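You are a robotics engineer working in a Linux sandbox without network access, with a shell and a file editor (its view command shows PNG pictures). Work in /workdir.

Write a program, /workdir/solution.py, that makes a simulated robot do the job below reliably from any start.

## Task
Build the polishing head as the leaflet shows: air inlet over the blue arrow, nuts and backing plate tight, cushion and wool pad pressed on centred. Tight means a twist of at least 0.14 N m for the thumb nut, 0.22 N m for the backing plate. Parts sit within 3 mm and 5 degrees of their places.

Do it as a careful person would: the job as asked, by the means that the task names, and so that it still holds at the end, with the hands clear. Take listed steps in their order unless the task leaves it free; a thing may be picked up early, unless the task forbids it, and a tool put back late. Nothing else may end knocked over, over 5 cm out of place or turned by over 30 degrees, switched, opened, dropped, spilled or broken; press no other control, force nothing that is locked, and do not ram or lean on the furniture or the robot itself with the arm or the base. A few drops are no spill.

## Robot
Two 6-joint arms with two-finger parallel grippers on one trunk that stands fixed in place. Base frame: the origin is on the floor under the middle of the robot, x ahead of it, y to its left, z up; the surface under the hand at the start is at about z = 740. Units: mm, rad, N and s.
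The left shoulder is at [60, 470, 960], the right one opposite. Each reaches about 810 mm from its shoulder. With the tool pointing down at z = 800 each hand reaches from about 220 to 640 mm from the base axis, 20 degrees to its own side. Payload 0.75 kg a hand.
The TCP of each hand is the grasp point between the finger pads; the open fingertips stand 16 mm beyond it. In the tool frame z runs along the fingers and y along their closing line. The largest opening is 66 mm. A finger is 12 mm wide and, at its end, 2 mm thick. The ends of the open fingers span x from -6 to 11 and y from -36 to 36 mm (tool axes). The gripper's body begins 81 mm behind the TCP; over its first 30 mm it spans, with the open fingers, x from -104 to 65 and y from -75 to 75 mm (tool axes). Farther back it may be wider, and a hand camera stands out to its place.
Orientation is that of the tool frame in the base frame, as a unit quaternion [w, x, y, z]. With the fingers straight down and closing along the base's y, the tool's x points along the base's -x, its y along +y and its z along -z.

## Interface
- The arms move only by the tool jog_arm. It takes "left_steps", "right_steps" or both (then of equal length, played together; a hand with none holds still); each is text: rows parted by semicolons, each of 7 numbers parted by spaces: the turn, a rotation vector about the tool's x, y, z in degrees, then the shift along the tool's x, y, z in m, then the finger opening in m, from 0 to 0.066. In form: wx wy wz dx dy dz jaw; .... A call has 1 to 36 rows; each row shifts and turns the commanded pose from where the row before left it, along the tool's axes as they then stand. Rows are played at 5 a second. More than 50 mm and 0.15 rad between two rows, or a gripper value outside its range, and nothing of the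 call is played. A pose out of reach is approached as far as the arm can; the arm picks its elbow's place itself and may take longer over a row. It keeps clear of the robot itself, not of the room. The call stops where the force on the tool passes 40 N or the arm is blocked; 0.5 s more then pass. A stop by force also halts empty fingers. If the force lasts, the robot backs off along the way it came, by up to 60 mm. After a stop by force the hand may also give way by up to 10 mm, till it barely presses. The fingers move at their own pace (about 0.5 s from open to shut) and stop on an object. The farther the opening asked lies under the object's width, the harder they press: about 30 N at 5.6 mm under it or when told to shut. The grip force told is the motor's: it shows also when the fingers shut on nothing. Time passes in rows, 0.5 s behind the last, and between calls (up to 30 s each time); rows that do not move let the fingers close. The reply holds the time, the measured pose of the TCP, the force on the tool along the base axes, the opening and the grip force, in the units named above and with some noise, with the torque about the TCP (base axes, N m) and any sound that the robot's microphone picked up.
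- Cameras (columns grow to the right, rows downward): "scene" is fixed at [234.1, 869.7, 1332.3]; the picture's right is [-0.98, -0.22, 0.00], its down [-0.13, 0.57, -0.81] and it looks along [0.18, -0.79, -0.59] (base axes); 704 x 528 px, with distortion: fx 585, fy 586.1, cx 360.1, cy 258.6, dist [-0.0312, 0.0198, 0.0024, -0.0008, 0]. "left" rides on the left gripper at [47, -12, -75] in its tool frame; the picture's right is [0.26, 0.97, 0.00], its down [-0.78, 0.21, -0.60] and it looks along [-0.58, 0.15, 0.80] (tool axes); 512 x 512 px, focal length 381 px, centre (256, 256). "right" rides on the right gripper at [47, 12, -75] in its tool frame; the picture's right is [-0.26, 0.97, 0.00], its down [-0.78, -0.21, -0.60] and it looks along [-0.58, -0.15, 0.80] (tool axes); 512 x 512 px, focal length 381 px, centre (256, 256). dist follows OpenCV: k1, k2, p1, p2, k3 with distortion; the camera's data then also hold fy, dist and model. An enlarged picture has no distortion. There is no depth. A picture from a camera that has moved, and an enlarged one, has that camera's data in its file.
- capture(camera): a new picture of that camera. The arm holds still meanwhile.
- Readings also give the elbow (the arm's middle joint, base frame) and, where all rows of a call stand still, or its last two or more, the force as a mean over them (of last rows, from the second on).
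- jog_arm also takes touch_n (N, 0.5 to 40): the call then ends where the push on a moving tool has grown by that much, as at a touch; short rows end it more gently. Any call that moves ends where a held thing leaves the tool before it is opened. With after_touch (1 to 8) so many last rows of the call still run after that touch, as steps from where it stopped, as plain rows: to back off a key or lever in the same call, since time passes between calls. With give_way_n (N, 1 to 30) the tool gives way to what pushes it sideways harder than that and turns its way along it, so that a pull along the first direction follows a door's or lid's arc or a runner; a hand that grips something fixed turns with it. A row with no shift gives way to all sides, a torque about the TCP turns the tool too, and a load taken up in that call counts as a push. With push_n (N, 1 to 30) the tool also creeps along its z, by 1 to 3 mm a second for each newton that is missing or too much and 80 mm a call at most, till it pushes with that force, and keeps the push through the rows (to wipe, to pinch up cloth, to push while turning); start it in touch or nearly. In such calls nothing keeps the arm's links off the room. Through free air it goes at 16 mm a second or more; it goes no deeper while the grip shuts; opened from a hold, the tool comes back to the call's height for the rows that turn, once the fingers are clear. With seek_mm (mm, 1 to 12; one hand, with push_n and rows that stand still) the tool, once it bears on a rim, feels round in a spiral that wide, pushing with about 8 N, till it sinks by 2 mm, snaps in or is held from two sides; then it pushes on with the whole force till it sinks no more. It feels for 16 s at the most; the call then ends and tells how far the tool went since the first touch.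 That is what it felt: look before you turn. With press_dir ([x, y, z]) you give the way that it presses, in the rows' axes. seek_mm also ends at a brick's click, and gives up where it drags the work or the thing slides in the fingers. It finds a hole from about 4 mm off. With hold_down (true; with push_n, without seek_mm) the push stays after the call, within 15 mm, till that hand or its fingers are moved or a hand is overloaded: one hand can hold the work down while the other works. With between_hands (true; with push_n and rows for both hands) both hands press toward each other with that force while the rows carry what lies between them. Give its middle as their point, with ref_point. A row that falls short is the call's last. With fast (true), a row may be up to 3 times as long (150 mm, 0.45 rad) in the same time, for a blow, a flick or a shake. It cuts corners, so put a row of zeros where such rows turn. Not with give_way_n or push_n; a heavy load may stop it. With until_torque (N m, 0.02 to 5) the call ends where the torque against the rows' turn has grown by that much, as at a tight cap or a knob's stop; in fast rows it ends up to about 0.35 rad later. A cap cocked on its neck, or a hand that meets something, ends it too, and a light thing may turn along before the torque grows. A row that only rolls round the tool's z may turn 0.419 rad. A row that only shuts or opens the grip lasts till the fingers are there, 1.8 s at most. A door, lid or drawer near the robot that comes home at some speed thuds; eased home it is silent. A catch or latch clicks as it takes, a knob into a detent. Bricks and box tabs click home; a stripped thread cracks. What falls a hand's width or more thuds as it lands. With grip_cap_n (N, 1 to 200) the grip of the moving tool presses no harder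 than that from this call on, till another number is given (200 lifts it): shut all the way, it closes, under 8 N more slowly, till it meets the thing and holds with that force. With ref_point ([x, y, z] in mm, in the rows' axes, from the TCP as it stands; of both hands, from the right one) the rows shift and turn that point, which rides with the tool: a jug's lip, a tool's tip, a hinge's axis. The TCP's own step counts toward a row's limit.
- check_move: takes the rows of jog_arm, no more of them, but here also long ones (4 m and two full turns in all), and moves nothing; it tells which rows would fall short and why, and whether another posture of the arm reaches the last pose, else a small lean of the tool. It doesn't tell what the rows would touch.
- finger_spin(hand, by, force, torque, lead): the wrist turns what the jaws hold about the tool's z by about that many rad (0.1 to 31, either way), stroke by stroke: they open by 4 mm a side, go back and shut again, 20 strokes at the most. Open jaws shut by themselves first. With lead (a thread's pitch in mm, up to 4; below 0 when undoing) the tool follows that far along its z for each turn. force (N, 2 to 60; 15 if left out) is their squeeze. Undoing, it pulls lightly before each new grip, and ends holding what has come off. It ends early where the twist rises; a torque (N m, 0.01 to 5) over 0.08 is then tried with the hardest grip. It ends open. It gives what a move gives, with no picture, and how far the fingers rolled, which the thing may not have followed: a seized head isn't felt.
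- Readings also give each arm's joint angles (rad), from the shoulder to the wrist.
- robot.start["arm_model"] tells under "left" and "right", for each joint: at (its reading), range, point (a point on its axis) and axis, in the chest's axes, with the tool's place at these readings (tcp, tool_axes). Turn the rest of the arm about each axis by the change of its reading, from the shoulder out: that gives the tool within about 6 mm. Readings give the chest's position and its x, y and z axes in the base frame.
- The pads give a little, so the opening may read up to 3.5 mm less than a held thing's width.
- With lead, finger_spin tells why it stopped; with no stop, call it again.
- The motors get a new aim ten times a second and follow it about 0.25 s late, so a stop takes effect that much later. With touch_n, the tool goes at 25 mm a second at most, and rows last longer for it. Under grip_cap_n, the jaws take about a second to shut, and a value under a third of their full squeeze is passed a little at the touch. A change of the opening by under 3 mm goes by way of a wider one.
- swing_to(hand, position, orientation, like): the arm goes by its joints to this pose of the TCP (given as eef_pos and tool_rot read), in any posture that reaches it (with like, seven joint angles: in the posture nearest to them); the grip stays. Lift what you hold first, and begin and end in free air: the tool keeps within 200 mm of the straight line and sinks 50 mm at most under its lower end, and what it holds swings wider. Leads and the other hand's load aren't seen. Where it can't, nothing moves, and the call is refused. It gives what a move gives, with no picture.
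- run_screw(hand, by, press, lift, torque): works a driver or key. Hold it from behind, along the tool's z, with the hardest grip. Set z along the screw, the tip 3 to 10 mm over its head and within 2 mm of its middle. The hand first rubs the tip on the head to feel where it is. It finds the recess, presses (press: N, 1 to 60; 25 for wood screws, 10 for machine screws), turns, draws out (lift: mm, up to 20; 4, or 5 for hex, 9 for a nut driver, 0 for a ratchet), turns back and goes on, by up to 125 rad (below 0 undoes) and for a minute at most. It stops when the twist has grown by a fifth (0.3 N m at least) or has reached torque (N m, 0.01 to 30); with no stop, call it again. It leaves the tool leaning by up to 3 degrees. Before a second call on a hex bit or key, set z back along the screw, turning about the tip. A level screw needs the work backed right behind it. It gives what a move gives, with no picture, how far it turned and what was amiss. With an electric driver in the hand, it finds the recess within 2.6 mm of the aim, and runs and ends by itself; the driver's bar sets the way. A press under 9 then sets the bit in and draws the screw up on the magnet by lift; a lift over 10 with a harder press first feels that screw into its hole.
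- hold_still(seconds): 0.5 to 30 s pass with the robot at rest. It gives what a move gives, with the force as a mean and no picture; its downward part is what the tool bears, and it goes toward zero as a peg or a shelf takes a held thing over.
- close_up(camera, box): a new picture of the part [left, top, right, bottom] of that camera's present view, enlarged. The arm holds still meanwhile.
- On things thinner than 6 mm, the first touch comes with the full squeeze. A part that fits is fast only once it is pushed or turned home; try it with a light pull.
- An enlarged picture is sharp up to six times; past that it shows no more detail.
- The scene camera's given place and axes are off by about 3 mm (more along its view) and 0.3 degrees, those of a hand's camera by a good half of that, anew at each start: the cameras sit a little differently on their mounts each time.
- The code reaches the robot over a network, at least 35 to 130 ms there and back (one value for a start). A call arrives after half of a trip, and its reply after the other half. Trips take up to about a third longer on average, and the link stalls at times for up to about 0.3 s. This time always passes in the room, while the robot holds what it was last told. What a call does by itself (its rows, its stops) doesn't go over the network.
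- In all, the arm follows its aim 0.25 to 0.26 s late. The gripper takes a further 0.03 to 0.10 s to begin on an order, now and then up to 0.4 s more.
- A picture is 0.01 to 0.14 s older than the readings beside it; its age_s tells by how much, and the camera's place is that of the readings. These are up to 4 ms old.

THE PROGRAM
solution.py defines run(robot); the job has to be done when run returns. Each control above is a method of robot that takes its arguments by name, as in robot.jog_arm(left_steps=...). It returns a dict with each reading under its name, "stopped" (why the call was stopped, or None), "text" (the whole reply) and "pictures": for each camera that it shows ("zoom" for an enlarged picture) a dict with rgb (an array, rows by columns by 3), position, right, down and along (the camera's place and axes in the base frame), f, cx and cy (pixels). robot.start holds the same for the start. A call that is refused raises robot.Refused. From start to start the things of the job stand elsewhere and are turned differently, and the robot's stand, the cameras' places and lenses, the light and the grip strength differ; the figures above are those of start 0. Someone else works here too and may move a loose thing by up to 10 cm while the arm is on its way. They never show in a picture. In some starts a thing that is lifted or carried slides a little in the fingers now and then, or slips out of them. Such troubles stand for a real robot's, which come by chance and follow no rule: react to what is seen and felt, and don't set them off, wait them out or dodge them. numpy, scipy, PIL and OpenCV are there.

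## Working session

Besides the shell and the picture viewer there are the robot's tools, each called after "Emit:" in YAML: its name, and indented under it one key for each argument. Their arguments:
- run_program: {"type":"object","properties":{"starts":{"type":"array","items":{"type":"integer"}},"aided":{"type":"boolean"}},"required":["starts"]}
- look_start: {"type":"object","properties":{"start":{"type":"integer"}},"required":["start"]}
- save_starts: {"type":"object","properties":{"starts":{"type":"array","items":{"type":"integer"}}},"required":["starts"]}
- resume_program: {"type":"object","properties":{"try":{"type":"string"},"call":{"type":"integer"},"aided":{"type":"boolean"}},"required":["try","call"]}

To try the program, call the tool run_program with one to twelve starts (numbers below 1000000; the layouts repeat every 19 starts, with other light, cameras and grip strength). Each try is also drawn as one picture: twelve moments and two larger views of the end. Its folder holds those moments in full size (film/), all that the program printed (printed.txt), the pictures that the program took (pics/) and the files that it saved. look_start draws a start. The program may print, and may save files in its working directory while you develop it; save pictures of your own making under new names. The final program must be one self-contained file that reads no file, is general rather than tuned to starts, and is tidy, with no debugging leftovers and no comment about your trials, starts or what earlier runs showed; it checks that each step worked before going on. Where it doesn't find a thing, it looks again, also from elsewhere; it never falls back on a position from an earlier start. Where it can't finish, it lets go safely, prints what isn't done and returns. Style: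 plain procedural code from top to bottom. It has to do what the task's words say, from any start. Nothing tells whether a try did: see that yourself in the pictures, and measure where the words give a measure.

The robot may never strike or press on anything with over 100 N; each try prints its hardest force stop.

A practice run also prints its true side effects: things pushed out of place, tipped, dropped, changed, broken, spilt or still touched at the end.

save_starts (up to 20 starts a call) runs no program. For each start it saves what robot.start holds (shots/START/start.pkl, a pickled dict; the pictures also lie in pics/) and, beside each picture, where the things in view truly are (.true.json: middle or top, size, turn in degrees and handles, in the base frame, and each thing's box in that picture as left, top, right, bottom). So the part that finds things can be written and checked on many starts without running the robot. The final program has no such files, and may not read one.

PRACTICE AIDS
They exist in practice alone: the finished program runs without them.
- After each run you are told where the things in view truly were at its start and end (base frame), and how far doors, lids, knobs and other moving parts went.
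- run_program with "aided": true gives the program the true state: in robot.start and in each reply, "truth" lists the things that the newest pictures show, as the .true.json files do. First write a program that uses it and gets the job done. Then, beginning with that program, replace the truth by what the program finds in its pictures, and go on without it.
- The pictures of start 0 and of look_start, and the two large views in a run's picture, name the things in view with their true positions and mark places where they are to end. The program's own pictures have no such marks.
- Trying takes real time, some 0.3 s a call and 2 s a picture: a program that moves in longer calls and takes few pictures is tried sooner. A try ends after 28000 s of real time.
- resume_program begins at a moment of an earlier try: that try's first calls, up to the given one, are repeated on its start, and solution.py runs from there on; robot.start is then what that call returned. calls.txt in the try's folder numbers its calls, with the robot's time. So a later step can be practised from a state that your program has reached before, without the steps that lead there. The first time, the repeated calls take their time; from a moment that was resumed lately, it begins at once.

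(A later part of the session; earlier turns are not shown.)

Emit:
run_program:
  starts: [72,73,74,75,76,77,78,79,80,81,82,83]
  aided: true

```text
start 72: the program ran to its end; ended at 1621 s after 976 calls; force stops 0; side effects: none; picture: runs/051_start72/film.png
truly, at the start (base frame, mm): air motor middle [481.0, 286.0, 788.0], turned 107.0 degrees; clamp flange middle [507.0, 424.0, 749.0], turned 8.0 degrees; splash guard middle [339.0, 175.0, 748.0], turned -178.0 degrees; thumb nut middle [396.0, 3.0, 747.0], turned 110.0 degrees; thumb nut middle [396.0, -44.0, 747.0], turned -150.0 degrees; thumb nut middle [608.0, 238.0, 747.0], turned 170.0 degrees; backing plate middle [376.0, 77.0, 755.0], turned 143.0 degrees; foam cushion middle [616.0, 159.0, 746.0], turned -70.0 degrees; small wool pad middle [515.0, -151.0, 749.0], turned -75.0 degrees; mounting flange middle [490.0, 120.0, 786.0], turned -90.0 degrees
truly, at the end (base frame, mm): air motor middle [482.0, 120.0, 799.0], turned -91.0 degrees; clamp flange middle [485.0, 128.0, 818.0], turned 30.0 degrees; splash guard middle [491.0, 120.0, 837.0], turned -116.0 degrees; thumb nut middle [530.0, 119.0, 822.0], turned 125.0 degrees; thumb nut middle [470.0, 155.0, 822.0], turned -113.0 degrees; thumb nut middle [470.0, 86.0, 822.0], turned 56.0 degrees; backing plate middle [490.0, 120.0, 847.0], turned 133.0 degrees; foam cushion middle [490.0, 120.0, 868.0], turned -91.0 degrees; small wool pad middle [490.0, 120.0, 883.0], turned -41.0 degrees
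The polishing head is built.

start 73: the program ran to its end; ended at 1851 s after 1122 calls; force stops 0; side effects: none; picture: runs/051_start73/film.png
truly, at the start (base frame, mm): air motor middle [640.0, 243.0, 788.0], turned -134.0 degrees; clamp flange middle [526.0, 147.0, 749.0], turned -84.0 degrees; splash guard middle [645.0, 99.0, 748.0], turned -122.0 degrees; thumb nut middle [407.0, 49.0, 747.0], turned -70.0 degrees; thumb nut middle [381.0, -287.0, 747.0], turned -37.0 degrees; thumb nut middle [400.0, -171.0, 747.0], turned 105.0 degrees; backing plate middle [502.0, 44.0, 755.0], turned -101.0 degrees; foam cushion middle [491.0, -336.0, 746.0], turned -63.0 degrees; small wool pad middle [508.0, -242.0, 749.0], turned 80.0 degrees; mounting flange middle [490.0, -80.0, 786.0], turned -90.0 degrees
truly, at the end (base frame, mm): air motor middle [482.0, -79.0, 799.0], turned -91.0 degrees; clamp flange middle [501.0, -80.0, 818.0], turned -91.0 degrees; thumb nut middle [530.0, -80.0, 822.0], turned -101.0 degrees; small wool pad middle [491.0, -80.0, 883.0], turned 89.0 degrees; dome tweeter middle [350.0, 935.0, 756.0], turned -90.0 degrees; screw block middle [545.0, 860.0, 751.0], turned -90.0 degrees
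The polishing head is built.

start 74: the program ran to its end; ended at 1643 s after 1058 calls; force stops 0; side effects: none; picture: runs/051_start74/film.png
truly, at the start (base frame, mm): air motor middle [348.0, 99.0, 788.0], turned 120.0 degrees; clamp flange middle [474.0, 386.0, 749.0], turned 79.0 degrees; splash guard middle [612.0, 419.0, 748.0], turned 64.0 degrees; thumb nut middle [587.0, 321.0, 747.0], turned 63.0 degrees; thumb nut middle [553.0, 56.0, 747.0], turned -66.0 degrees; thumb nut middle [541.0, -62.0, 747.0], turned -139.0 degrees; backing plate middle [492.0, 42.0, 755.0], turned 178.0 degrees; foam cushion middle [618.0, 75.0, 746.0], turned 122.0 degrees; small wool pad middle [491.0, -238.0, 749.0], turned -50.0 degrees; mounting flange middle [490.0, 170.0, 786.0], turned -90.0 degrees; leaflet middle [796.0, 177.0, 873.0], turned -90.0 degrees
truly, at the end (base frame, mm): air motor middle [481.0, 170.0, 799.0], turned -91.0 degrees; clamp flange middle [485.0, 178.0, 818.0], turned 30.0 degrees; splash guard middle [490.0, 170.0, 837.0], turned 74.0 degrees; thumb nut middle [530.0, 170.0, 822.0], turned 34.0 degrees; thumb nut middle [470.0, 205.0, 822.0], turned -66.0 degrees; thumb nut middle [469.0, 135.0, 822.0], turned 161.0 degrees; backing plate middle [490.0, 170.0, 847.0], turned 167.0 degrees; foam cushion middle [490.0, 170.0, 868.0], turned 91.0 degrees; small wool pad middle [490.0, 170.0, 883.0], turned 9.0 degrees; test amplifier middle [555.0, -885.0, 790.0], turned -90.0 degrees
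Setback: a pose was out of the left arm's reach
The polishing head is built.

start 75: the program ran to its end; ended at 1845 s after 1106 calls; force stops 0; side effects: none; picture: runs/051_start75/film.png
truly, at the start (base frame, mm): air motor middle [365.0, 410.0, 788.0], turned -66.0 degrees; clamp flange middle [542.0, 497.0, 749.0], turned 9.0 degrees; splash guard middle [539.0, 304.0, 748.0], turned -7.0 degrees; thumb nut middle [636.0, -93.0, 747.0], turned -114.0 degrees; thumb nut middle [534.0, -106.0, 747.0], turned -135.0 degrees; thumb nut middle [607.0, -223.0, 747.0], turned 63.0 degrees; backing plate middle [484.0, 30.0, 755.0], turned 8.0 degrees; foam cushion middle [375.0, 47.0, 746.0], turned -172.0 degrees; small wool pad middle [531.0, -177.0, 749.0], turned -14.0 degrees; mounting flange middle [490.0, 170.0, 786.0], turned -90.0 degrees; leaflet middle [789.0, 182.0, 873.0], turned -97.0 degrees
truly, at the end (base frame, mm): air motor middle [482.0, 171.0, 799.0], turned -91.0 degrees; clamp flange middle [486.0, 179.0, 818.0], turned 29.0 degrees; splash guard middle [490.0, 170.0, 837.0], turned 28.0 degrees; thumb nut middle [470.0, 205.0, 822.0], turned -24.0 degrees; thumb nut middle [530.0, 169.0, 822.0], turned -105.0 degrees; thumb nut middle [470.0, 136.0, 822.0], turned 27.0 degrees; backing plate middle [490.0, 170.0, 847.0], turned -9.0 degrees; foam cushion middle [490.0, 170.0, 868.0], turned -152.0 degrees; small wool pad middle [490.0, 170.0, 883.0], turned 45.0 degrees; test amplifier middle [555.0, -885.0, 790.0], turned -90.0 degrees
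Setback: the nut is not where it was
Setback: a pose was out of the left arm's reach
The polishing head is built.

start 76: the program ran to its end; ended at 1764 s after 1115 calls; force stops 0; side effects: none; picture: runs/051_start76/film.png
truly, at the start (base frame, mm): air motor middle [595.0, 296.0, 788.0], turned -120.0 degrees; clamp flange middle [343.0, 428.0, 749.0], turned -47.0 degrees; splash guard middle [317.0, 284.0, 748.0], turned 69.0 degrees; thumb nut middle [366.0, 161.0, 747.0], turned 175.0 degrees; thumb nut middle [440.0, 11.0, 747.0], turned 155.0 degrees; thumb nut middle [304.0, 158.0, 747.0], turned -136.0 degrees; backing plate middle [477.0, -209.0, 755.0], turned -76.0 degrees; foam cushion middle [590.0, -146.0, 746.0], turned -163.0 degrees; small wool pad middle [538.0, -5.0, 749.0], turned 167.0 degrees; mounting flange middle [490.0, 170.0, 786.0], turned -90.0 degrees; leaflet middle [772.0, 239.0, 873.0], turned -86.0 degrees
truly, at the end (base frame, mm): air motor middle [482.0, 170.0, 799.0], turned -91.0 degrees; clamp flange middle [501.0, 169.0, 818.0], turned -91.0 degrees; splash guard middle [491.0, 170.0, 837.0], turned 39.0 degrees; thumb nut middle [470.0, 135.0, 822.0], turned 73.0 degrees; thumb nut middle [530.0, 169.0, 822.0], turned -179.0 degrees; thumb nut middle [470.0, 205.0, 822.0], turned -91.0 degrees; backing plate middle [491.0, 170.0, 847.0], turned -37.0 degrees; foam cushion middle [491.0, 170.0, 868.0], turned -98.0 degrees; small wool pad middle [491.0, 170.0, 883.0], turned 177.0 degrees; test amplifier middle [555.0, -885.0, 790.0], turned -90.0 degrees
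Setback: the cushion is not where it was
The polishing head is built.

start 77: the program ran to its end; ended at 2125 s after 1376 calls; force stops 0; side effects: none; picture: runs/051_start77/film.png
truly, at the start (base frame, mm): air motor middle [341.0, 15.0, 788.0], turned 120.0 degrees; clamp flange middle [329.0, 203.0, 749.0], turned -56.0 degrees; splash guard middle [586.0, 220.0, 748.0], turned -94.0 degrees; thumb nut middle [477.0, 124.0, 747.0], turned -136.0 degrees; thumb nut middle [558.0, 68.0, 747.0], turned 41.0 degrees; thumb nut middle [458.0, -391.0, 747.0], turned -45.0 degrees; backing plate middle [485.0, -306.0, 755.0], turned -155.0 degrees; foam cushion middle [263.0, -196.0, 746.0], turned -78.0 degrees; small wool pad middle [620.0, -163.0, 749.0], turned -95.0 degrees; mounting flange middle [490.0, -80.0, 786.0], turned -90.0 degrees
truly, at the end (base frame, mm): air motor middle [482.0, -79.0, 799.0], turned -91.0 degrees; clamp flange middle [501.0, -80.0, 818.0], turned -91.0 degrees; splash guard middle [490.0, -80.0, 837.0], turned -126.0 degrees; thumb nut middle [530.0, -80.0, 822.0], turned 170.0 degrees; thumb nut middle [470.0, -45.0, 822.0], turned -21.0 degrees; thumb nut middle [470.0, -114.0, 822.0], turned -119.0 degrees; backing plate middle [491.0, -79.0, 847.0], turned -166.0 degrees; foam cushion middle [491.0, -79.0, 868.0], turned -168.0 degrees; small wool pad middle [491.0, -79.0, 883.0], turned -84.0 degrees; screw block middle [545.0, 860.0, 751.0], turned -90.0 degrees
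Setback: the motor does not go on
Setback: the left arm was stopped: stopped in row 10 (left hand): the held thing left the tool; the commanded pose is now the measured one
The polishing head is built.

start 78: the program ran to its end; ended at 1892 s after 1144 calls; force stops 0; side effects: none; picture: runs/051_start78/film.png
truly, at the start (base frame, mm): air motor middle [491.0, -222.0, 788.0], turned -45.0 degrees; clamp flange middle [638.0, 165.0, 749.0], turned -54.0 degrees; splash guard middle [454.0, 194.0, 748.0], turned -96.0 degrees; thumb nut middle [588.0, -179.0, 747.0], turned -146.0 degrees; thumb nut middle [487.0, 77.0, 747.0], turned -175.0 degrees; thumb nut middle [350.0, -42.0, 747.0], turned 170.0 degrees; backing plate middle [381.0, -124.0, 755.0], turned 25.0 degrees; foam cushion middle [281.0, -135.0, 746.0], turned -95.0 degrees; small wool pad middle [393.0, -380.0, 749.0], turned 90.0 degrees; mounting flange middle [490.0, -80.0, 786.0], turned -90.0 degrees; leaflet middle [776.0, -164.0, 873.0], turned -86.0 degrees
truly, at the end (base frame, mm): air motor middle [482.0, -80.0, 799.0], turned -90.0 degrees; clamp flange middle [500.0, -80.0, 818.0], turned -90.0 degrees; splash guard middle [491.0, -80.0, 837.0], turned -74.0 degrees; thumb nut middle [470.0, -45.0, 822.0], turned -160.0 degrees; thumb nut middle [530.0, -81.0, 822.0], turned 130.0 degrees; thumb nut middle [469.0, -115.0, 822.0], turned 52.0 degrees; backing plate middle [490.0, -80.0, 847.0], turned -17.0 degrees; foam cushion middle [490.0, -80.0, 868.0], turned -56.0 degrees; small wool pad middle [490.0, -80.0, 883.0], turned 39.0 degrees
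Setback: the clamp is not where it was
Setback: a pose was out of the right arm's reach
Setback: a pose was out of the right arm's reach
The polishing head is built.

start 79: the program ran to its end; ended at 1754 s after 1120 calls; force stops 0; side effects: none; picture: runs/051_start79/film.png
truly, at the start (base frame, mm): air motor middle [626.0, 87.0, 788.0], turned 156.0 degrees; clamp flange middle [377.0, 371.0, 749.0], turned 93.0 degrees; splash guard middle [741.0, 380.0, 748.0], turned 34.0 degrees; thumb nut middle [456.0, -220.0, 747.0], turned 58.0 degrees; thumb nut middle [391.0, 292.0, 747.0], turned -108.0 degrees; thumb nut middle [298.0, -46.0, 747.0], turned -2.0 degrees; backing plate middle [608.0, 282.0, 755.0], turned 94.0 degrees; foam cushion middle [522.0, -67.0, 746.0], turned -112.0 degrees; small wool pad middle [538.0, -182.0, 749.0], turned 85.0 degrees; mounting flange middle [490.0, 120.0, 786.0], turned -90.0 degrees
truly, at the end (base frame, mm): air motor middle [481.0, 121.0, 799.0], turned -91.0 degrees; clamp flange middle [485.0, 129.0, 818.0], turned 30.0 degrees; splash guard middle [489.0, 121.0, 837.0], turned 90.0 degrees; thumb nut middle [469.0, 86.0, 822.0], turned 16.0 degrees; thumb nut middle [529.0, 120.0, 822.0], turned 165.0 degrees; thumb nut middle [470.0, 155.0, 822.0], turned 16.0 degrees; backing plate middle [490.0, 121.0, 847.0], turned 53.0 degrees; foam cushion middle [490.0, 121.0, 868.0], turned -74.0 degrees; small wool pad middle [490.0, 121.0, 883.0], turned 136.0 degrees
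The polishing head is built.

start 80: the program ran to its end; ended at 1673 s after 1080 calls; force stops 0; side effects: none; picture: runs/051_start80/film.png
truly, at the start (base frame, mm): air motor middle [346.0, 194.0, 788.0], turned 13.0 degrees; clamp flange middle [421.0, 434.0, 749.0], turned -58.0 degrees; splash guard middle [611.0, 218.0, 748.0], turned -133.0 degrees; thumb nut middle [381.0, 115.0, 747.0], turned -173.0 degrees; thumb nut middle [567.0, 81.0, 747.0], turned -134.0 degrees; thumb nut middle [431.0, -15.0, 747.0], turned -107.0 degrees; backing plate middle [545.0, 339.0, 755.0], turned -9.0 degrees; foam cushion middle [573.0, 3.0, 746.0], turned 57.0 degrees; small wool pad middle [472.0, -115.0, 749.0], turned 2.0 degrees; mounting flange middle [490.0, 170.0, 786.0], turned -90.0 degrees
truly, at the end (base frame, mm): air motor middle [482.0, 170.0, 799.0], turned -91.0 degrees; clamp flange middle [500.0, 170.0, 818.0], turned -91.0 degrees; splash guard middle [491.0, 170.0, 837.0], turned -164.0 degrees; thumb nut middle [470.0, 136.0, 822.0], turned 82.0 degrees; thumb nut middle [470.0, 205.0, 822.0], turned -121.0 degrees; thumb nut middle [530.0, 170.0, 822.0], turned -92.0 degrees; backing plate middle [491.0, 170.0, 847.0], turned -40.0 degrees; foam cushion middle [491.0, 170.0, 868.0], turned 17.0 degrees; small wool pad middle [491.0, 170.0, 883.0], turned 21.0 degrees; test amplifier middle [555.0, -885.0, 790.0], turned -90.0 degrees
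Setback: the pad sits badly
The polishing head is built.

start 81: the program ran to its end; ended at 2257 s after 1118 calls; force stops 0; side effects: none; picture: runs/051_start81/film.png
truly, at the start (base frame, mm): air motor middle [300.0, 241.0, 788.0], turned 54.0 degrees; clamp flange middle [313.0, 72.0, 749.0], turned -138.0 degrees; splash guard middle [457.0, 356.0, 748.0], turned -54.0 degrees; thumb nut middle [522.0, -140.0, 747.0], turned 135.0 degrees; thumb nut middle [568.0, -79.0, 747.0], turned 174.0 degrees; thumb nut middle [528.0, -93.0, 747.0], turned 30.0 degrees; backing plate middle [590.0, -204.0, 755.0], turned 122.0 degrees; foam cushion middle [480.0, -454.0, 746.0], turned -87.0 degrees; small wool pad middle [380.0, -105.0, 749.0], turned 113.0 degrees; mounting flange middle [490.0, 20.0, 786.0], turned -90.0 degrees
truly, at the end (base frame, mm): air motor middle [481.0, 21.0, 799.0], turned -91.0 degrees; clamp flange middle [500.0, 20.0, 818.0], turned -90.0 degrees; splash guard middle [491.0, 21.0, 837.0], turned -153.0 degrees; thumb nut middle [470.0, 55.0, 822.0], turned -175.0 degrees; thumb nut middle [470.0, -14.0, 822.0], turned 81.0 degrees; thumb nut middle [530.0, 20.0, 822.0], turned -5.0 degrees; backing plate middle [490.0, 21.0, 847.0], turned 77.0 degrees; foam cushion middle [490.0, 21.0, 868.0], turned -107.0 degrees; small wool pad middle [490.0, 21.0, 883.0], turned 121.0 degrees
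Setback: the cushion is not where it was
The polishing head is built.

start 82: the program ran to its end; ended at 1740 s after 1105 calls; force stops 0; side effects: none; picture: runs/051_start82/film.png
truly, at the start (base frame, mm): air motor middle [602.0, 255.0, 788.0], turned -121.0 degrees; clamp flange middle [454.0, 395.0, 749.0], turned -85.0 degrees; splash guard middle [338.0, 227.0, 748.0], turned 103.0 degrees; thumb nut middle [455.0, -68.0, 747.0], turned 22.0 degrees; thumb nut middle [344.0, 52.0, 747.0], turned -140.0 degrees; thumb nut middle [379.0, -137.0, 747.0], turned 65.0 degrees; backing plate middle [540.0, -252.0, 755.0], turned 19.0 degrees; foam cushion middle [613.0, 9.0, 746.0], turned -7.0 degrees; small wool pad middle [518.0, -167.0, 749.0], turned -76.0 degrees; mounting flange middle [490.0, 120.0, 786.0], turned -90.0 degrees
truly, at the end (base frame, mm): air motor middle [482.0, 120.0, 799.0], turned -91.0 degrees; clamp flange middle [501.0, 120.0, 818.0], turned -91.0 degrees; splash guard middle [491.0, 120.0, 837.0], turned 157.0 degrees; thumb nut middle [530.0, 119.0, 822.0], turned 112.0 degrees; backing plate middle [491.0, 120.0, 847.0], turned 58.0 degrees; foam cushion middle [491.0, 120.0, 868.0], turned 52.0 degrees; small wool pad middle [491.0, 120.0, 883.0], turned -26.0 degrees
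The polishing head is built.

start 83: the program ran to its end; ended at 1951 s after 1180 calls; force stops 0; side effects: none; picture: runs/051_start83/film.png
truly, at the start (base frame, mm): air motor middle [440.0, 247.0, 788.0], turned 129.0 degrees; clamp flange middle [457.0, 417.0, 749.0], turned 75.0 degrees; splash guard middle [578.0, 407.0, 748.0], turned 177.0 degrees; thumb nut middle [310.0, 237.0, 747.0], turned 85.0 degrees; thumb nut middle [522.0, -54.0, 747.0], turned -7.0 degrees; thumb nut middle [588.0, -19.0, 747.0], turned 50.0 degrees; backing plate middle [401.0, -34.0, 755.0], turned -35.0 degrees; foam cushion middle [618.0, 55.0, 746.0], turned 177.0 degrees; small wool pad middle [567.0, -179.0, 749.0], turned 89.0 degrees; mounting flange middle [490.0, 120.0, 786.0], turned -90.0 degrees
truly, at the end (base frame, mm): air motor middle [481.0, 119.0, 799.0], turned -88.0 degrees; clamp flange middle [485.0, 128.0, 818.0], turned 30.0 degrees; splash guard middle [578.0, 407.0, 748.0], turned 177.0 degrees; thumb nut middle [470.0, 85.0, 822.0], turned 166.0 degrees; thumb nut middle [530.0, 119.0, 823.0], turned -62.0 degrees; thumb nut middle [470.0, 154.0, 823.0], turned -112.0 degrees; backing plate middle [401.0, -34.0, 755.0], turned -35.0 degrees; foam cushion middle [317.0, 3.0, 746.0], turned 87.0 degrees; small wool pad middle [567.0, -179.0, 749.0], turned 89.0 degrees
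Setback: the nut is not in the fingers
While backing off: the right arm was stopped: stopped in row 1 (right hand): the held thing left the tool; the commanded pose is now the measured one
Setback: the left arm was stopped: stopped in row 13 (left hand): the held thing left the tool; the commanded pose is now the measured one
Setback: the nut does not lie as it seemed to
Setback: the nut sits badly
Setback: the fingers landed on something
Setback: the nut does not get tight
Setback: the fingers landed on something
Setback: the fingers landed on something
Setback: the nut does not get tight
Setback: the nut does not get tight
Gave up, as the nut does not get tight. Not done: tighten a nut, put on the guard, put on the plate, run the plate down, tighten the plate, press on the cushion, press on the pad.
```

```bash
cd /workdir; cp -r dev dev_bak_051; cd runs; for s in 72 73 74 75 76 77 78 79 80 81 82 83; do echo "== $s"; grep -E "HEADING|out of reach|STOPPED|TROUBLE|LIE" 051_start$s/log.txt | sed -e 's/hand out of reach, approached as far as the arm can//; s/(1 is at the shoulder)//' | cut -c1-170; done
```

```text
== 72
== 73
== 74
1465 SOUND left : row 1 (row 1: the arm can't take that pose from this posture; short by 0.0 mm and 0.052 rad)
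1466 TROUBLE a pose was out of the left arm's reach
== 75
488 TROUBLE the nut is not where it was
1654 SOUND left : row 1 (row 1: the arm can't take that pose from this posture; short by 0.0 mm and 0.052 rad)
1655 TROUBLE a pose was out of the left arm's reach
== 76
1642 TROUBLE the cushion is not where it was
== 77
322 TROUBLE the motor does not go on
400 LIE motor motor [([341.0, 17.0, 788.0], 0)]
487 STOPPED jog_arm stopped in row 10 (left hand): the held thing left the tool; the commanded  | 0.2 [325.42 122.19 785.19]
487 TROUBLE the left arm was stopped: stopped in row 10 (left hand): the held thing left the tool; the commanded pose is now the measured one
== 78
252 TROUBLE the clamp is not where it was
1748 SOUND right : row 1 (row 1: the arm can't take that pose from this posture; short by 0.0 mm and 0.07 rad)
1749 TROUBLE a pose was out of the right arm's reach
1769 SOUND right : row 1 (row 1: the arm can't take that pose from this posture; short by 0.0 mm and 0.07 rad)
1770 TROUBLE a pose was out of the right arm's reach
== 79
== 80
1623 TROUBLE the pad sits badly
== 81
1677 HEADING [0.02 0.81 1.23]
2118 TROUBLE the cushion is not where it was
== 82
== 83
539 TROUBLE the nut is not in the fingers
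541 STOPPED jog_arm stopped in row 1 (right hand): the held thing left the tool; the commanded  | 0.0 [592.04 -21.42 771.98]
619 LIE nut nut [([584.0, -19.0, 747.0], 0)]
729 LIE nut nut [([310.0, 237.0, 747.0], 0)]
744 STOPPED jog_arm stopped in row 13 (left hand): the held thing left the tool; the commanded  | 0.0 [394.47 153.57 810.85]
744 TROUBLE the left arm was stopped: stopped in row 13 (left hand): the held thing left the tool; the commanded pose is now the measured one
787 LIE ('nut', 180) nut [([364.0, 210.0, 747.0], 180)]
787 TROUBLE the nut does not lie as it seemed to
848 TROUBLE the nut sits badly
917 TROUBLE the fingers landed on something
1636 TROUBLE the nut does not get tight
1651 TROUBLE the fingers landed on something
1660 TROUBLE the fingers landed on something
1796 TROUBLE the nut does not get tight
1937 TROUBLE the nut does not get tight
```

```bash
cd /workdir/runs; sed -n '/STEP 18/,$p' 051_start83/log.txt | grep -v "   low\|   reach\|  fit \|identify\|  turn" | sed -e "s/np.float64//g; s/np.int64//g; s/array//g" | cut -c1-190 | head -120
```

```text
399 STEP 18 put on the nut calls 301 cpu 22
399 LEG nut {'hand': 'right', 'tilt': (20), 'azimuth': (40), 'turn': (20), 'spot': ([380.  ,  60.  , 741.32]), 'cost': (6.7648561695282945)}
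415 pick nut 0.91 [ 0.13 -0.83 -0.45 -0.01 -0.01  0.  ]
426 grasp [ 0.35  0.77  1.68  0.07 -0.2   0.09]
428 width 18.9 26.7 [ 0.81 -1.15  1.76 -0.15  0.1  -0.07]
430 held nut 0.93 18.9 [-0.88  1.29  0.29 -0.64 -0.67  0.22]
437 held nut 0.93 18.9 [ 0.02  0.03 -0.05 -0.08 -0.07  0.03]
447 rest nut -0.85
450 open [-2.82  1.23 -0.19  0.06 -0.    0.29] [-0.4, -0.5, -0.2]
452 LEG nut {'hand': 'left', 'tilt': (12), 'azimuth': (310), 'turn': (10), 'spot': None, 'cost': (3.347870441282862)}
470 pick nut 0.85 [ 1.22  0.46 -0.69 -0.   -0.03  0.  ]
477 grasp [ 0.93  0.47  1.08  0.09 -0.2   0.12]
479 width 18.8 27.4 [ 0.84  0.33  1.41 -0.06 -0.02 -0.  ]
481 held nut 0.93 18.8 [-0.34 -0.71  0.09 -0.22 -0.03  0.04]
488 held nut 0.93 18.8 [ 0.1  -0.04 -0.14  0.11  0.2  -0.02]
503 rest nut -0.11
506 open [-0.39 -0.12 -0.1  -0.03 -0.09 -0.07] [2.0, -1.3, 0.9]
510 seated nut 0.86 [ 0.07 -0.5  -0.03  0.52 -0.17 -0.  ] [([530.0, 120.0, 828.0], 26.0, 0)]
510 STEP 17 put on the nut calls 380 cpu 25
510 LEG nut {'hand': 'right', 'tilt': (36), 'azimuth': (40), 'turn': (330), 'spot': ([380.  ,  60.  , 741.32]), 'cost': (8.123364415559983)}
527 pick nut 0.92 [ 0.01 -1.19 -0.7  -0.03  0.04  0.  ]
536 grasp [-0.42 -0.89  0.5  -0.16 -0.08  0.1 ]
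537 width 18.6 27.2 [-0.44 -0.86  0.59 -0.06 -0.04  0.13]
539 TROUBLE the nut is not in the fingers
541 STOPPED jog_arm stopped in row 1 (right hand): the held thing left the tool; the commanded  | 0.0 [592.04 -21.42 771.98]
603 LEG nut {'hand': 'right', 'tilt': (36), 'azimuth': (40), 'turn': (330), 'spot': ([380.  ,  60.  , 741.32]), 'cost': (8.05537126754291)}
619 LIE nut nut [([584.0, -19.0, 747.0], 0)]
621 pick nut 0.94 [ 0.02  0.03 -0.76  0.02  0.03  0.  ]
635 grasp [ 0.21  0.07  1.35  0.05 -0.1   0.11]
636 width 18.2 26.6 [ 1.23 -0.4   1.56  0.1  -0.23  0.14]
639 held nut 0.94 18.2 [-0.06  1.06 -0.72 -0.09  0.1   0.1 ]
647 held nut 0.96 18.2 [ 0.07 -0.02 -0.05  0.1   0.09 -0.07]
658 rest nut -0.64
660 open [ 0.42  0.75 -1.84 -0.04 -0.03  0.34] [2.8, 6.9, -4.2]
662 LEG nut {'hand': 'left', 'tilt': (0), 'azimuth': (320), 'turn': (0), 'spot': None, 'cost': (3.0221027367218927)}
678 pick nut 0.87 [-0.15 -0.04 -0.74 -0.01 -0.03  0.  ]
686 grasp [ 0.11  0.6  -0.66  0.15  0.03 -0.13]
688 width 19.1 27.1 [ 0.1   0.3  -0.27  0.15  0.03 -0.13]
691 held nut 0.89 19.1 [ 0.02 -0.1   0.19 -0.44 -0.08  0.  ]
696 held nut 0.89 19.1 [ 0.07 -0.05 -0.2   0.14 -0.06  0.  ]
713 rest nut 0.14
715 open [-0.11  0.19 -0.2  -0.22 -0.33  0.36] [2.8, -1.2, -0.5]
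720 seated nut 0.85 [-0.37 -0.45  0.43 -0.18 -0.29 -0.  ] [([470.0, 155.0, 828.0], 9.0, 0)]
720 STEP 16 put on the nut calls 540 cpu 33
720 LEG nut {'hand': 'left', 'tilt': (4), 'azimuth': (340), 'turn': (350), 'spot': None, 'cost': (3.5486015790734333)}
729 LIE nut nut [([310.0, 237.0, 747.0], 0)]
730 pick nut 0.88 [ 0.01  0.03  0.46 -0.02 -0.05 -0.  ]
737 grasp [-1.04  0.11 -0.28 -0.13  0.04 -0.32]
738 width 18.4 27.4 [-1.65  0.94 -0.12  0.12  0.25 -0.21]
741 held nut 0.85 18.4 [-1.   -0.19  0.32 -0.02 -0.68 -0.  ]
744 STOPPED jog_arm stopped in row 13 (left hand): the held thing left the tool; the commanded  | 0.0 [394.47 153.57 810.85]
744 TROUBLE the left arm was stopped: stopped in row 13 (left hand): the held thing left the tool; the commanded pose is now the measured one
772 RIGHT ('nut', 180) {'hand': 'left', 'spot': None, 'yaw': (238.76670666491097), 'cost': (3.3071672275845803)}
787 LIE ('nut', 180) nut [([364.0, 210.0, 747.0], 180)]
787 TROUBLE the nut does not lie as it seemed to
792 LEG nut {'hand': 'left', 'tilt': (8), 'azimuth': (340), 'turn': (350), 'spot': None, 'cost': (3.2480729711802754)}
804 pick nut 0.67 [-1.33 -0.23 -2.5  -0.01 -0.03  0.  ]
812 grasp [ 0.28  0.77 -1.05  0.13  0.13  0.39]
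813 width 18.6 27.4 [ 0.07  0.07 -0.95  0.14  0.13  0.17]
816 held nut 0.68 18.5 [-0.86  0.06  0.47 -0.01 -0.19  0.  ]
822 held nut 0.69 18.5 [-0.05  0.01  0.11  0.02 -0.03  0.  ]
841 rest nut -9.6
844 open [-0.47  1.28 -3.48  0.28  0.51 -0.05] [0.0, 0.1, 0.1]
848 seated nut 0.73 [-0.06 -0.88 -8.02  0.18 -0.15  0.  ] [([471.0, 85.0, 822.0], -142.0, 180)]
848 TROUBLE the nut sits badly
852 LEG nut {'hand': 'left', 'tilt': (16), 'azimuth': (60), 'turn': (270), 'spot': None, 'cost': (7.7401258048007415)}
859 pick nut 0.79 [ 1.22 -0.48  0.25  0.01 -0.08 -0.  ]
868 grasp [-0.2  -0.65 -0.48  0.3   0.1  -0.11]
869 width 18.5 27.4 [ 1.37  0.15  0.61  0.27 -0.07 -0.07]
872 held nut 0.68 18.4 [ 0.09  1.24  1.39 -0.1  -2.21 -0.  ]
884 held nut 0.71 18.3 [-0.13  0.03  0.22  0.11 -0.16 -0.02]
903 rest nut -8.45
905 open [-1.96  1.43 -6.5   0.53  0.69 -0.22] [4.8, -4.0, -1.9]
909 seated nut 0.56 [ 0.02 -1.03 -3.27  0.75  0.47 -0.  ] [([471.0, 86.0, 822.0], 119.0, 180)]
909 STEP 15 run a nut down calls 692 cpu 42
909 POST nut left 16 268 380
916 seated nut 0.87 [-0.14 -0.13 -0.55  0.1  -0.01 -0.  ] [([530.0, 120.0, 828.0], 26.0, 0)]
917 TROUBLE the fingers landed on something
920 POST nut left 16 268 380
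925 seated nut 0.87 [-0.18 -0.1  -0.7   0.08 -0.09 -0.  ] [([530.0, 120.0, 828.0], 26.0, 0)]
1132 open [ 0.07 -0.61 -0.32  0.19  0.2  -0.08] [2.7, -2.0, 0.0]
1134 STEP 14 run a nut down calls 755 cpu 44
1134 POST nut left 0 224 420
1142 seated nut 0.91 [-0.25  0.27 -0.16  0.47 -0.68 -0.  ] [([471.0, 155.0, 828.0], 9.0, 0)]
1288 open [ 1.09  0.13 -0.22  0.01  0.41  0.11] [3.6, -2.1, -1.6]
1290 STEP 13 run a nut down calls 792 cpu 45
1290 POST nut left 12 244 388
1300 seated nut 0.83 [-0.37 -0.33 -8.78  0.08  0.12  0.  ] [([470.0, 86.0, 822.0], 118.0, 180)]
1496 open [ 4.31  5.08 -3.71  1.29 -0.51 -0.07] [7.1, 0.3, 12.1]
1498 STEP 12 tighten a nut calls 857 cpu 47
1498 POST nut left 12 244 388
1506 seated nut 0.77 [ 1.38 -1.42 -2.66  0.14 -0.32 -0.  ] [([469.0, 85.0, 822.0], 70.0, 180)]
1636 TROUBLE the nut does not get tight
1642 POST nut left 12 244 388
1650 seated nut 0.78 [ 0.61 -0.5  -0.76  0.49 -0.06 -0.  ] [([470.0, 85.0, 822.0], -31.0, 180)]
1651 TROUBLE the fingers landed on something
1655 POST nut left 12 244 388
1659 seated nut 0.78 [ 0.64 -0.62 -0.74  0.42 -0.08 -0.  ] [([470.0, 85.0, 822.0], -31.0, 180)]
1660 TROUBLE the fingers landed on something
1664 POST nut left 12 244 388
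1668 seated nut 0.77 [ 0.54 -0.71 -0.53  0.46 -0.08 -0.  ] [([470.0, 85.0, 822.0], -31.0, 180)]
1796 TROUBLE the nut does not get tight
1802 POST nut left 12 244 388
1810 seated nut 0.84 [ 0.4   0.11  1.61 -0.05 -0.52 -0.  ] [([470.0, 85.0, 822.0], -111.0, 180)]
1937 TROUBLE the nut does not get tight
```

```bash
cd /workdir/runs; grep -E "identify" 051_start83/log.txt | awk '$1>=600 && $1<=790' | grep nut | cut -c1-100 | tail -22; for s in 74 78; do echo == $s; sed -n '/tighten the plate/,/press on the cushion/p' 051_start$s/log.txt | grep -v "   low\|   reach\|  fit " | tail -22 | cut -c1-150; done
```

```text
616 identify nut [587.04 -21.69 741.32] 0.94 1.02 dz -0.75
617 identify ('nut', 90) [587.04 -21.69 741.32] 0.42 -145.56 dz -1.05
619 identify ('nut', 180) [587.04 -21.69 741.32] 0.37 -9.89 dz 2.0
726 identify nut [313.03 233.01 741.32] 0.9 -5.41 dz 0.4
727 identify ('nut', 90) [313.03 233.01 741.32] 0.3 -3.85 dz -0.67
729 identify ('nut', 180) [313.03 233.01 741.32] 0.36 -6.46 dz 1.04
755 identify nut [368.71 206.31 741.32] 0.65 2.75 dz -0.14
756 identify ('nut', 90) [368.71 206.31 741.32] 0.34 -148.7 dz -0.04
758 identify ('nut', 180) [368.71 206.31 741.32] 0.69 48.77 dz -2.48
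784 identify nut [368.16 206.14 741.32] 0.66 4.27 dz -1.72
785 identify ('nut', 90) [368.16 206.14 741.32] 0.35 -120.55 dz -2.71
787 identify ('nut', 180) [368.16 206.14 741.32] 0.69 -4.01 dz 0.65
== 74
1451   turn 3.88 410 w 49.6 T 0.04 [ 0.21 -0.78 -0.35  0.    0.06 -0.73] [-5.0, 3.4, 0.7] [([490.0, 170.0, 847.0], -108.0, 0)]
1452   turn 3.9 403 w 49.6 T 0.06 [ 0.35 -0.84 -0.55 -0.04  0.15 -0.5 ] [-4.7, 2.0, -0.2] [([490.0, 170.0, 847.0], -116.0, 0)]
1453   turn 3.92 396 w 49.6 T 0.05 [ 0.36 -0.82 -0.45 -0.03  0.13 -0.75] [-5.8, 2.3, 1.0] [([490.0, 170.0, 847.0], -122.0, 0)]
1454   turn 3.94 389 w 49.6 T 0.08 [ 0.13 -1.02 -0.34  0.09  0.13 -0.65] [-3.9, 2.1, 1.7] [([490.0, 170.0, 847.0], -130.0, 0)]
1455   turn 3.96 382 w 49.6 T 0.01 [ 0.04 -0.95 -0.33  0.1   0.09 -1.01] [-7.1, 4.2, 0.3] [([490.0, 170.0, 847.0], -136.0, 0)]
1456   turn 3.98 375 w 49.6 T 0.07 [ 0.01 -0.94 -0.23  0.1   0.03 -0.77] [-1.5, 0.3, 2.6] [([490.0, 170.0, 847.0], -144.0, 0)]
1457   turn 4.0 368 w 49.6 T 0.04 [ 0.05 -1.01 -0.14  0.09  0.19 -0.83] [0.3, 0.0, 7.3] [([490.0, 170.0, 847.0], -150.0, 0)]
1458   turn 4.02 361 w 49.6 T 0.05 [ 0.   -1.11 -0.14  0.11  0.12 -0.82] [-2.1, 1.3, 0.0] [([490.0, 170.0, 847.0], -157.0, 0)]
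1459   turn 4.04 354 w 49.6 T 0.04 [ 0.13 -0.93 -0.04  0.1  -0.07 -0.72] [-2.8, 1.7, 3.4] [([490.0, 170.0, 847.0], -164.0, 0)]
1460   turn 4.06 347 w 49.6 T 0.14 [ 0.04 -0.96  0.05  0.12 -0.04 -1.41] [-0.7, -0.9, 4.3] [([490.0, 170.0, 847.0], -171.0, 0)]
1461   turn 4.08 340 w 49.6 T 0.2 [-0.14 -1.31  0.02  0.06  0.12 -1.84] [0.4, -0.3, 5.9] [([490.0, 170.0, 847.0], -177.0, 0)]
1462   turn 4.1 333 w 49.6 T 0.35 [-0.19 -1.31  0.    0.07  0.03 -2.79] [-0.1, -0.2, 0.4] [([490.0, 170.0, 847.0], 177.0, 0)]
1463   turn 4.12 326 w 49.6 T 0.47 [ 0.19 -0.99 -0.32  0.11  0.04 -3.45] [-1.5, 0.4, 2.9] [([490.0, 170.0, 847.0], 170.0, 0)]
1463 TIGHT plate idle 0.04 turns 4.12 [ 0.01 -0.    0.1   0.16  0.31  0.43] False 0
1465 SOUND left hand out of reach, approached as far as the arm can: row 1 (row 1: the arm can't take that pose from this posture; short by 0.0 mm and
1466 TROUBLE a pose was out of the left arm's reach
1469 POST plate left 0 224 424
1476 seated plate 0.68 [-0.06  0.01  0.38  0.82 -0.05 -0.  ] [([490.0, 170.0, 847.0], 170.0, 0)]
1482   turn 4.14 417 w 49.3 T 0.59 [ 0.27  0.64  0.75 -0.09 -0.11 -3.84] [-3.9, 1.9, 2.4] [([490.0, 170.0, 847.0], 167.0, 0)]
1482 TIGHT plate idle 0.04 turns 4.14 [0.   0.55] False 0
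1484 open [ 0.63  0.8   0.87  0.01 -0.19  0.02] [-2.5, 1.8, 1.4]
1485 STEP 2 press on the cushion calls 932 cpu 41
== 78
1743   turn 4.08 422 w 50.8 T 0.22 [ 0.88  0.02  0.01  0.18 -0.04 -1.49] [6.1, 4.4, -2.4] [([490.0, -80.0, 847.0], 1.0, 0)]
1744   turn 4.1 415 w 50.8 T 0.21 [ 0.68 -0.17  0.12 -0.08  0.17 -1.21] [5.7, 4.4, 1.2] [([490.0, -80.0, 847.0], -7.0, 0)]
1745   turn 4.12 408 w 50.9 T 0.38 [ 0.53 -0.39  0.41  0.5   0.58 -2.29] [6.7, 4.3, -1.8] [([490.0, -80.0, 847.0], -12.0, 0)]
1746   turn 4.14 401 w 50.8 T 0.63 [ 0.42 -0.64  0.58  0.92  0.9  -3.61] [4.3, 4.1, -2.3] [([490.0, -80.0, 847.0], -15.0, 0)]
1746 TIGHT plate idle 0.05 turns 4.14 [0.1  0.02 0.17 0.16 0.33 0.58] False 0
1748 SOUND right hand out of reach, approached as far as the arm can: row 1 (row 1: the arm can't take that pose from this posture; short by 0.0 mm an
1749 TROUBLE a pose was out of the right arm's reach
1752 POST plate right 24 340 464
1758 seated plate 0.73 [-0.    0.81  0.37  0.8  -0.16 -0.  ] [([490.0, -80.0, 847.0], -15.0, 0)]
1765   turn 4.16 457 w 50.0 T 0.29 [ 0.61 -2.56 -0.27 -0.41  1.3  -1.43] [8.0, 6.1, -3.7] [([490.0, -80.0, 847.0], -15.0, 0)]
1766   turn 4.18 450 w 49.3 T 0.45 [ 0.2  -2.94 -0.12 -0.12  1.33 -2.41] [10.1, 6.8, -0.1] [([490.0, -80.0, 847.0], -15.0, 0)]
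1767   turn 4.19 443 w 49.7 T 0.63 [ 0.17 -2.93 -0.27 -0.19  1.82 -3.3 ] [10.5, 6.9, -1.1] [([490.0, -80.0, 847.0], -16.0, 0)]
1767 TIGHT plate idle 0.05 turns 4.19 [0.   0.24 0.4  0.58] False 0
1769 SOUND right hand out of reach, approached as far as the arm can: row 1 (row 1: the arm can't take that pose from this posture; short by 0.0 mm an
1770 TROUBLE a pose was out of the right arm's reach
1773 POST plate right 24 340 464
1777 seated plate 0.72 [ 0.03  0.96  0.61  0.76 -0.18 -0.  ] [([490.0, -80.0, 847.0], -16.0, 0)]
1784   turn 4.21 457 w 51.0 T 0.43 [ 0.52 -0.71  1.87  0.05  0.75 -2.96] [8.1, 5.7, 0.2] [([490.0, -80.0, 847.0], -17.0, 0)]
1785   turn 4.23 450 w 49.5 T 0.31 [ 0.42 -2.85  1.9   0.13  0.85 -2.09] [10.9, 9.3, -2.6] [([490.0, -80.0, 847.0], -17.0, 0)]
1785 TIGHT plate idle 0.05 turns 4.23 [0.   0.38 0.26] True 1
1787 open [ 0.4  -2.86  1.88  0.03  0.88 -1.84] [1.5, 1.4, 0.5]
1788 STEP 2 press on the cushion calls 1059 cpu 44
```

```bash
cd /workdir; ls; wc -l dev/*.py; cat dev/mk.sh
```

```text
__pycache__
dev
dev_bak_0045
dev_bak_0300
dev_bak_0500
dev_bak_051
dev_bak_0720
dev_bak_0830
pics
runs
shots
solution.py
start0
tools
   318 dev/arm.py
   247 dev/arm_old.py
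    71 dev/dbg.py
    19 dev/e1.py
    27 dev/e10.py
    11 dev/e11.py
    24 dev/e12.py
    17 dev/e13.py
    18 dev/e14.py
    15 dev/e15.py
    17 dev/e16.py
    28 dev/e2.py
    49 dev/e3.py
    12 dev/e4.py
    12 dev/e5.py
    28 dev/e6.py
    11 dev/e7.py
    21 dev/e8.py
    20 dev/e9.py
    20 dev/e_common.py
   183 dev/fit.py
    75 dev/geo.py
     4 dev/head0.py
   337 dev/job.py
    13 dev/kin0.py
    42 dev/lib0.py
    54 dev/main.py
   140 dev/models.py
    27 dev/models0.py
    57 dev/models1.py
    17 dev/off.py
   247 dev/plan.py
    19 dev/plantest.py
    87 dev/screw.py
   117 dev/see.py
    64 dev/shapes.py
     4 dev/sub.py
   152 dev/survey.py
    60 dev/vis.py
     8 dev/x1.py
     3 dev/x2.py
    13 dev/x3.py
    16 dev/x4.py
    57 dev/x5.py
    22 dev/x6.py
  2803 total
#!/bin/bash
# usage: mk.sh ['python line' ...]   (extra lines are appended, e.g. RESUME='...')
cd /workdir/dev; cat geo.py head0.py shapes.py fit.py models.py arm.py plan.py see.py survey.py job.py screw.py main.py dbg.py > ../solution.py
for l in "$@"; do echo "$l" >> ../solution.py; done
python3 -m py_compile ../solution.py
```

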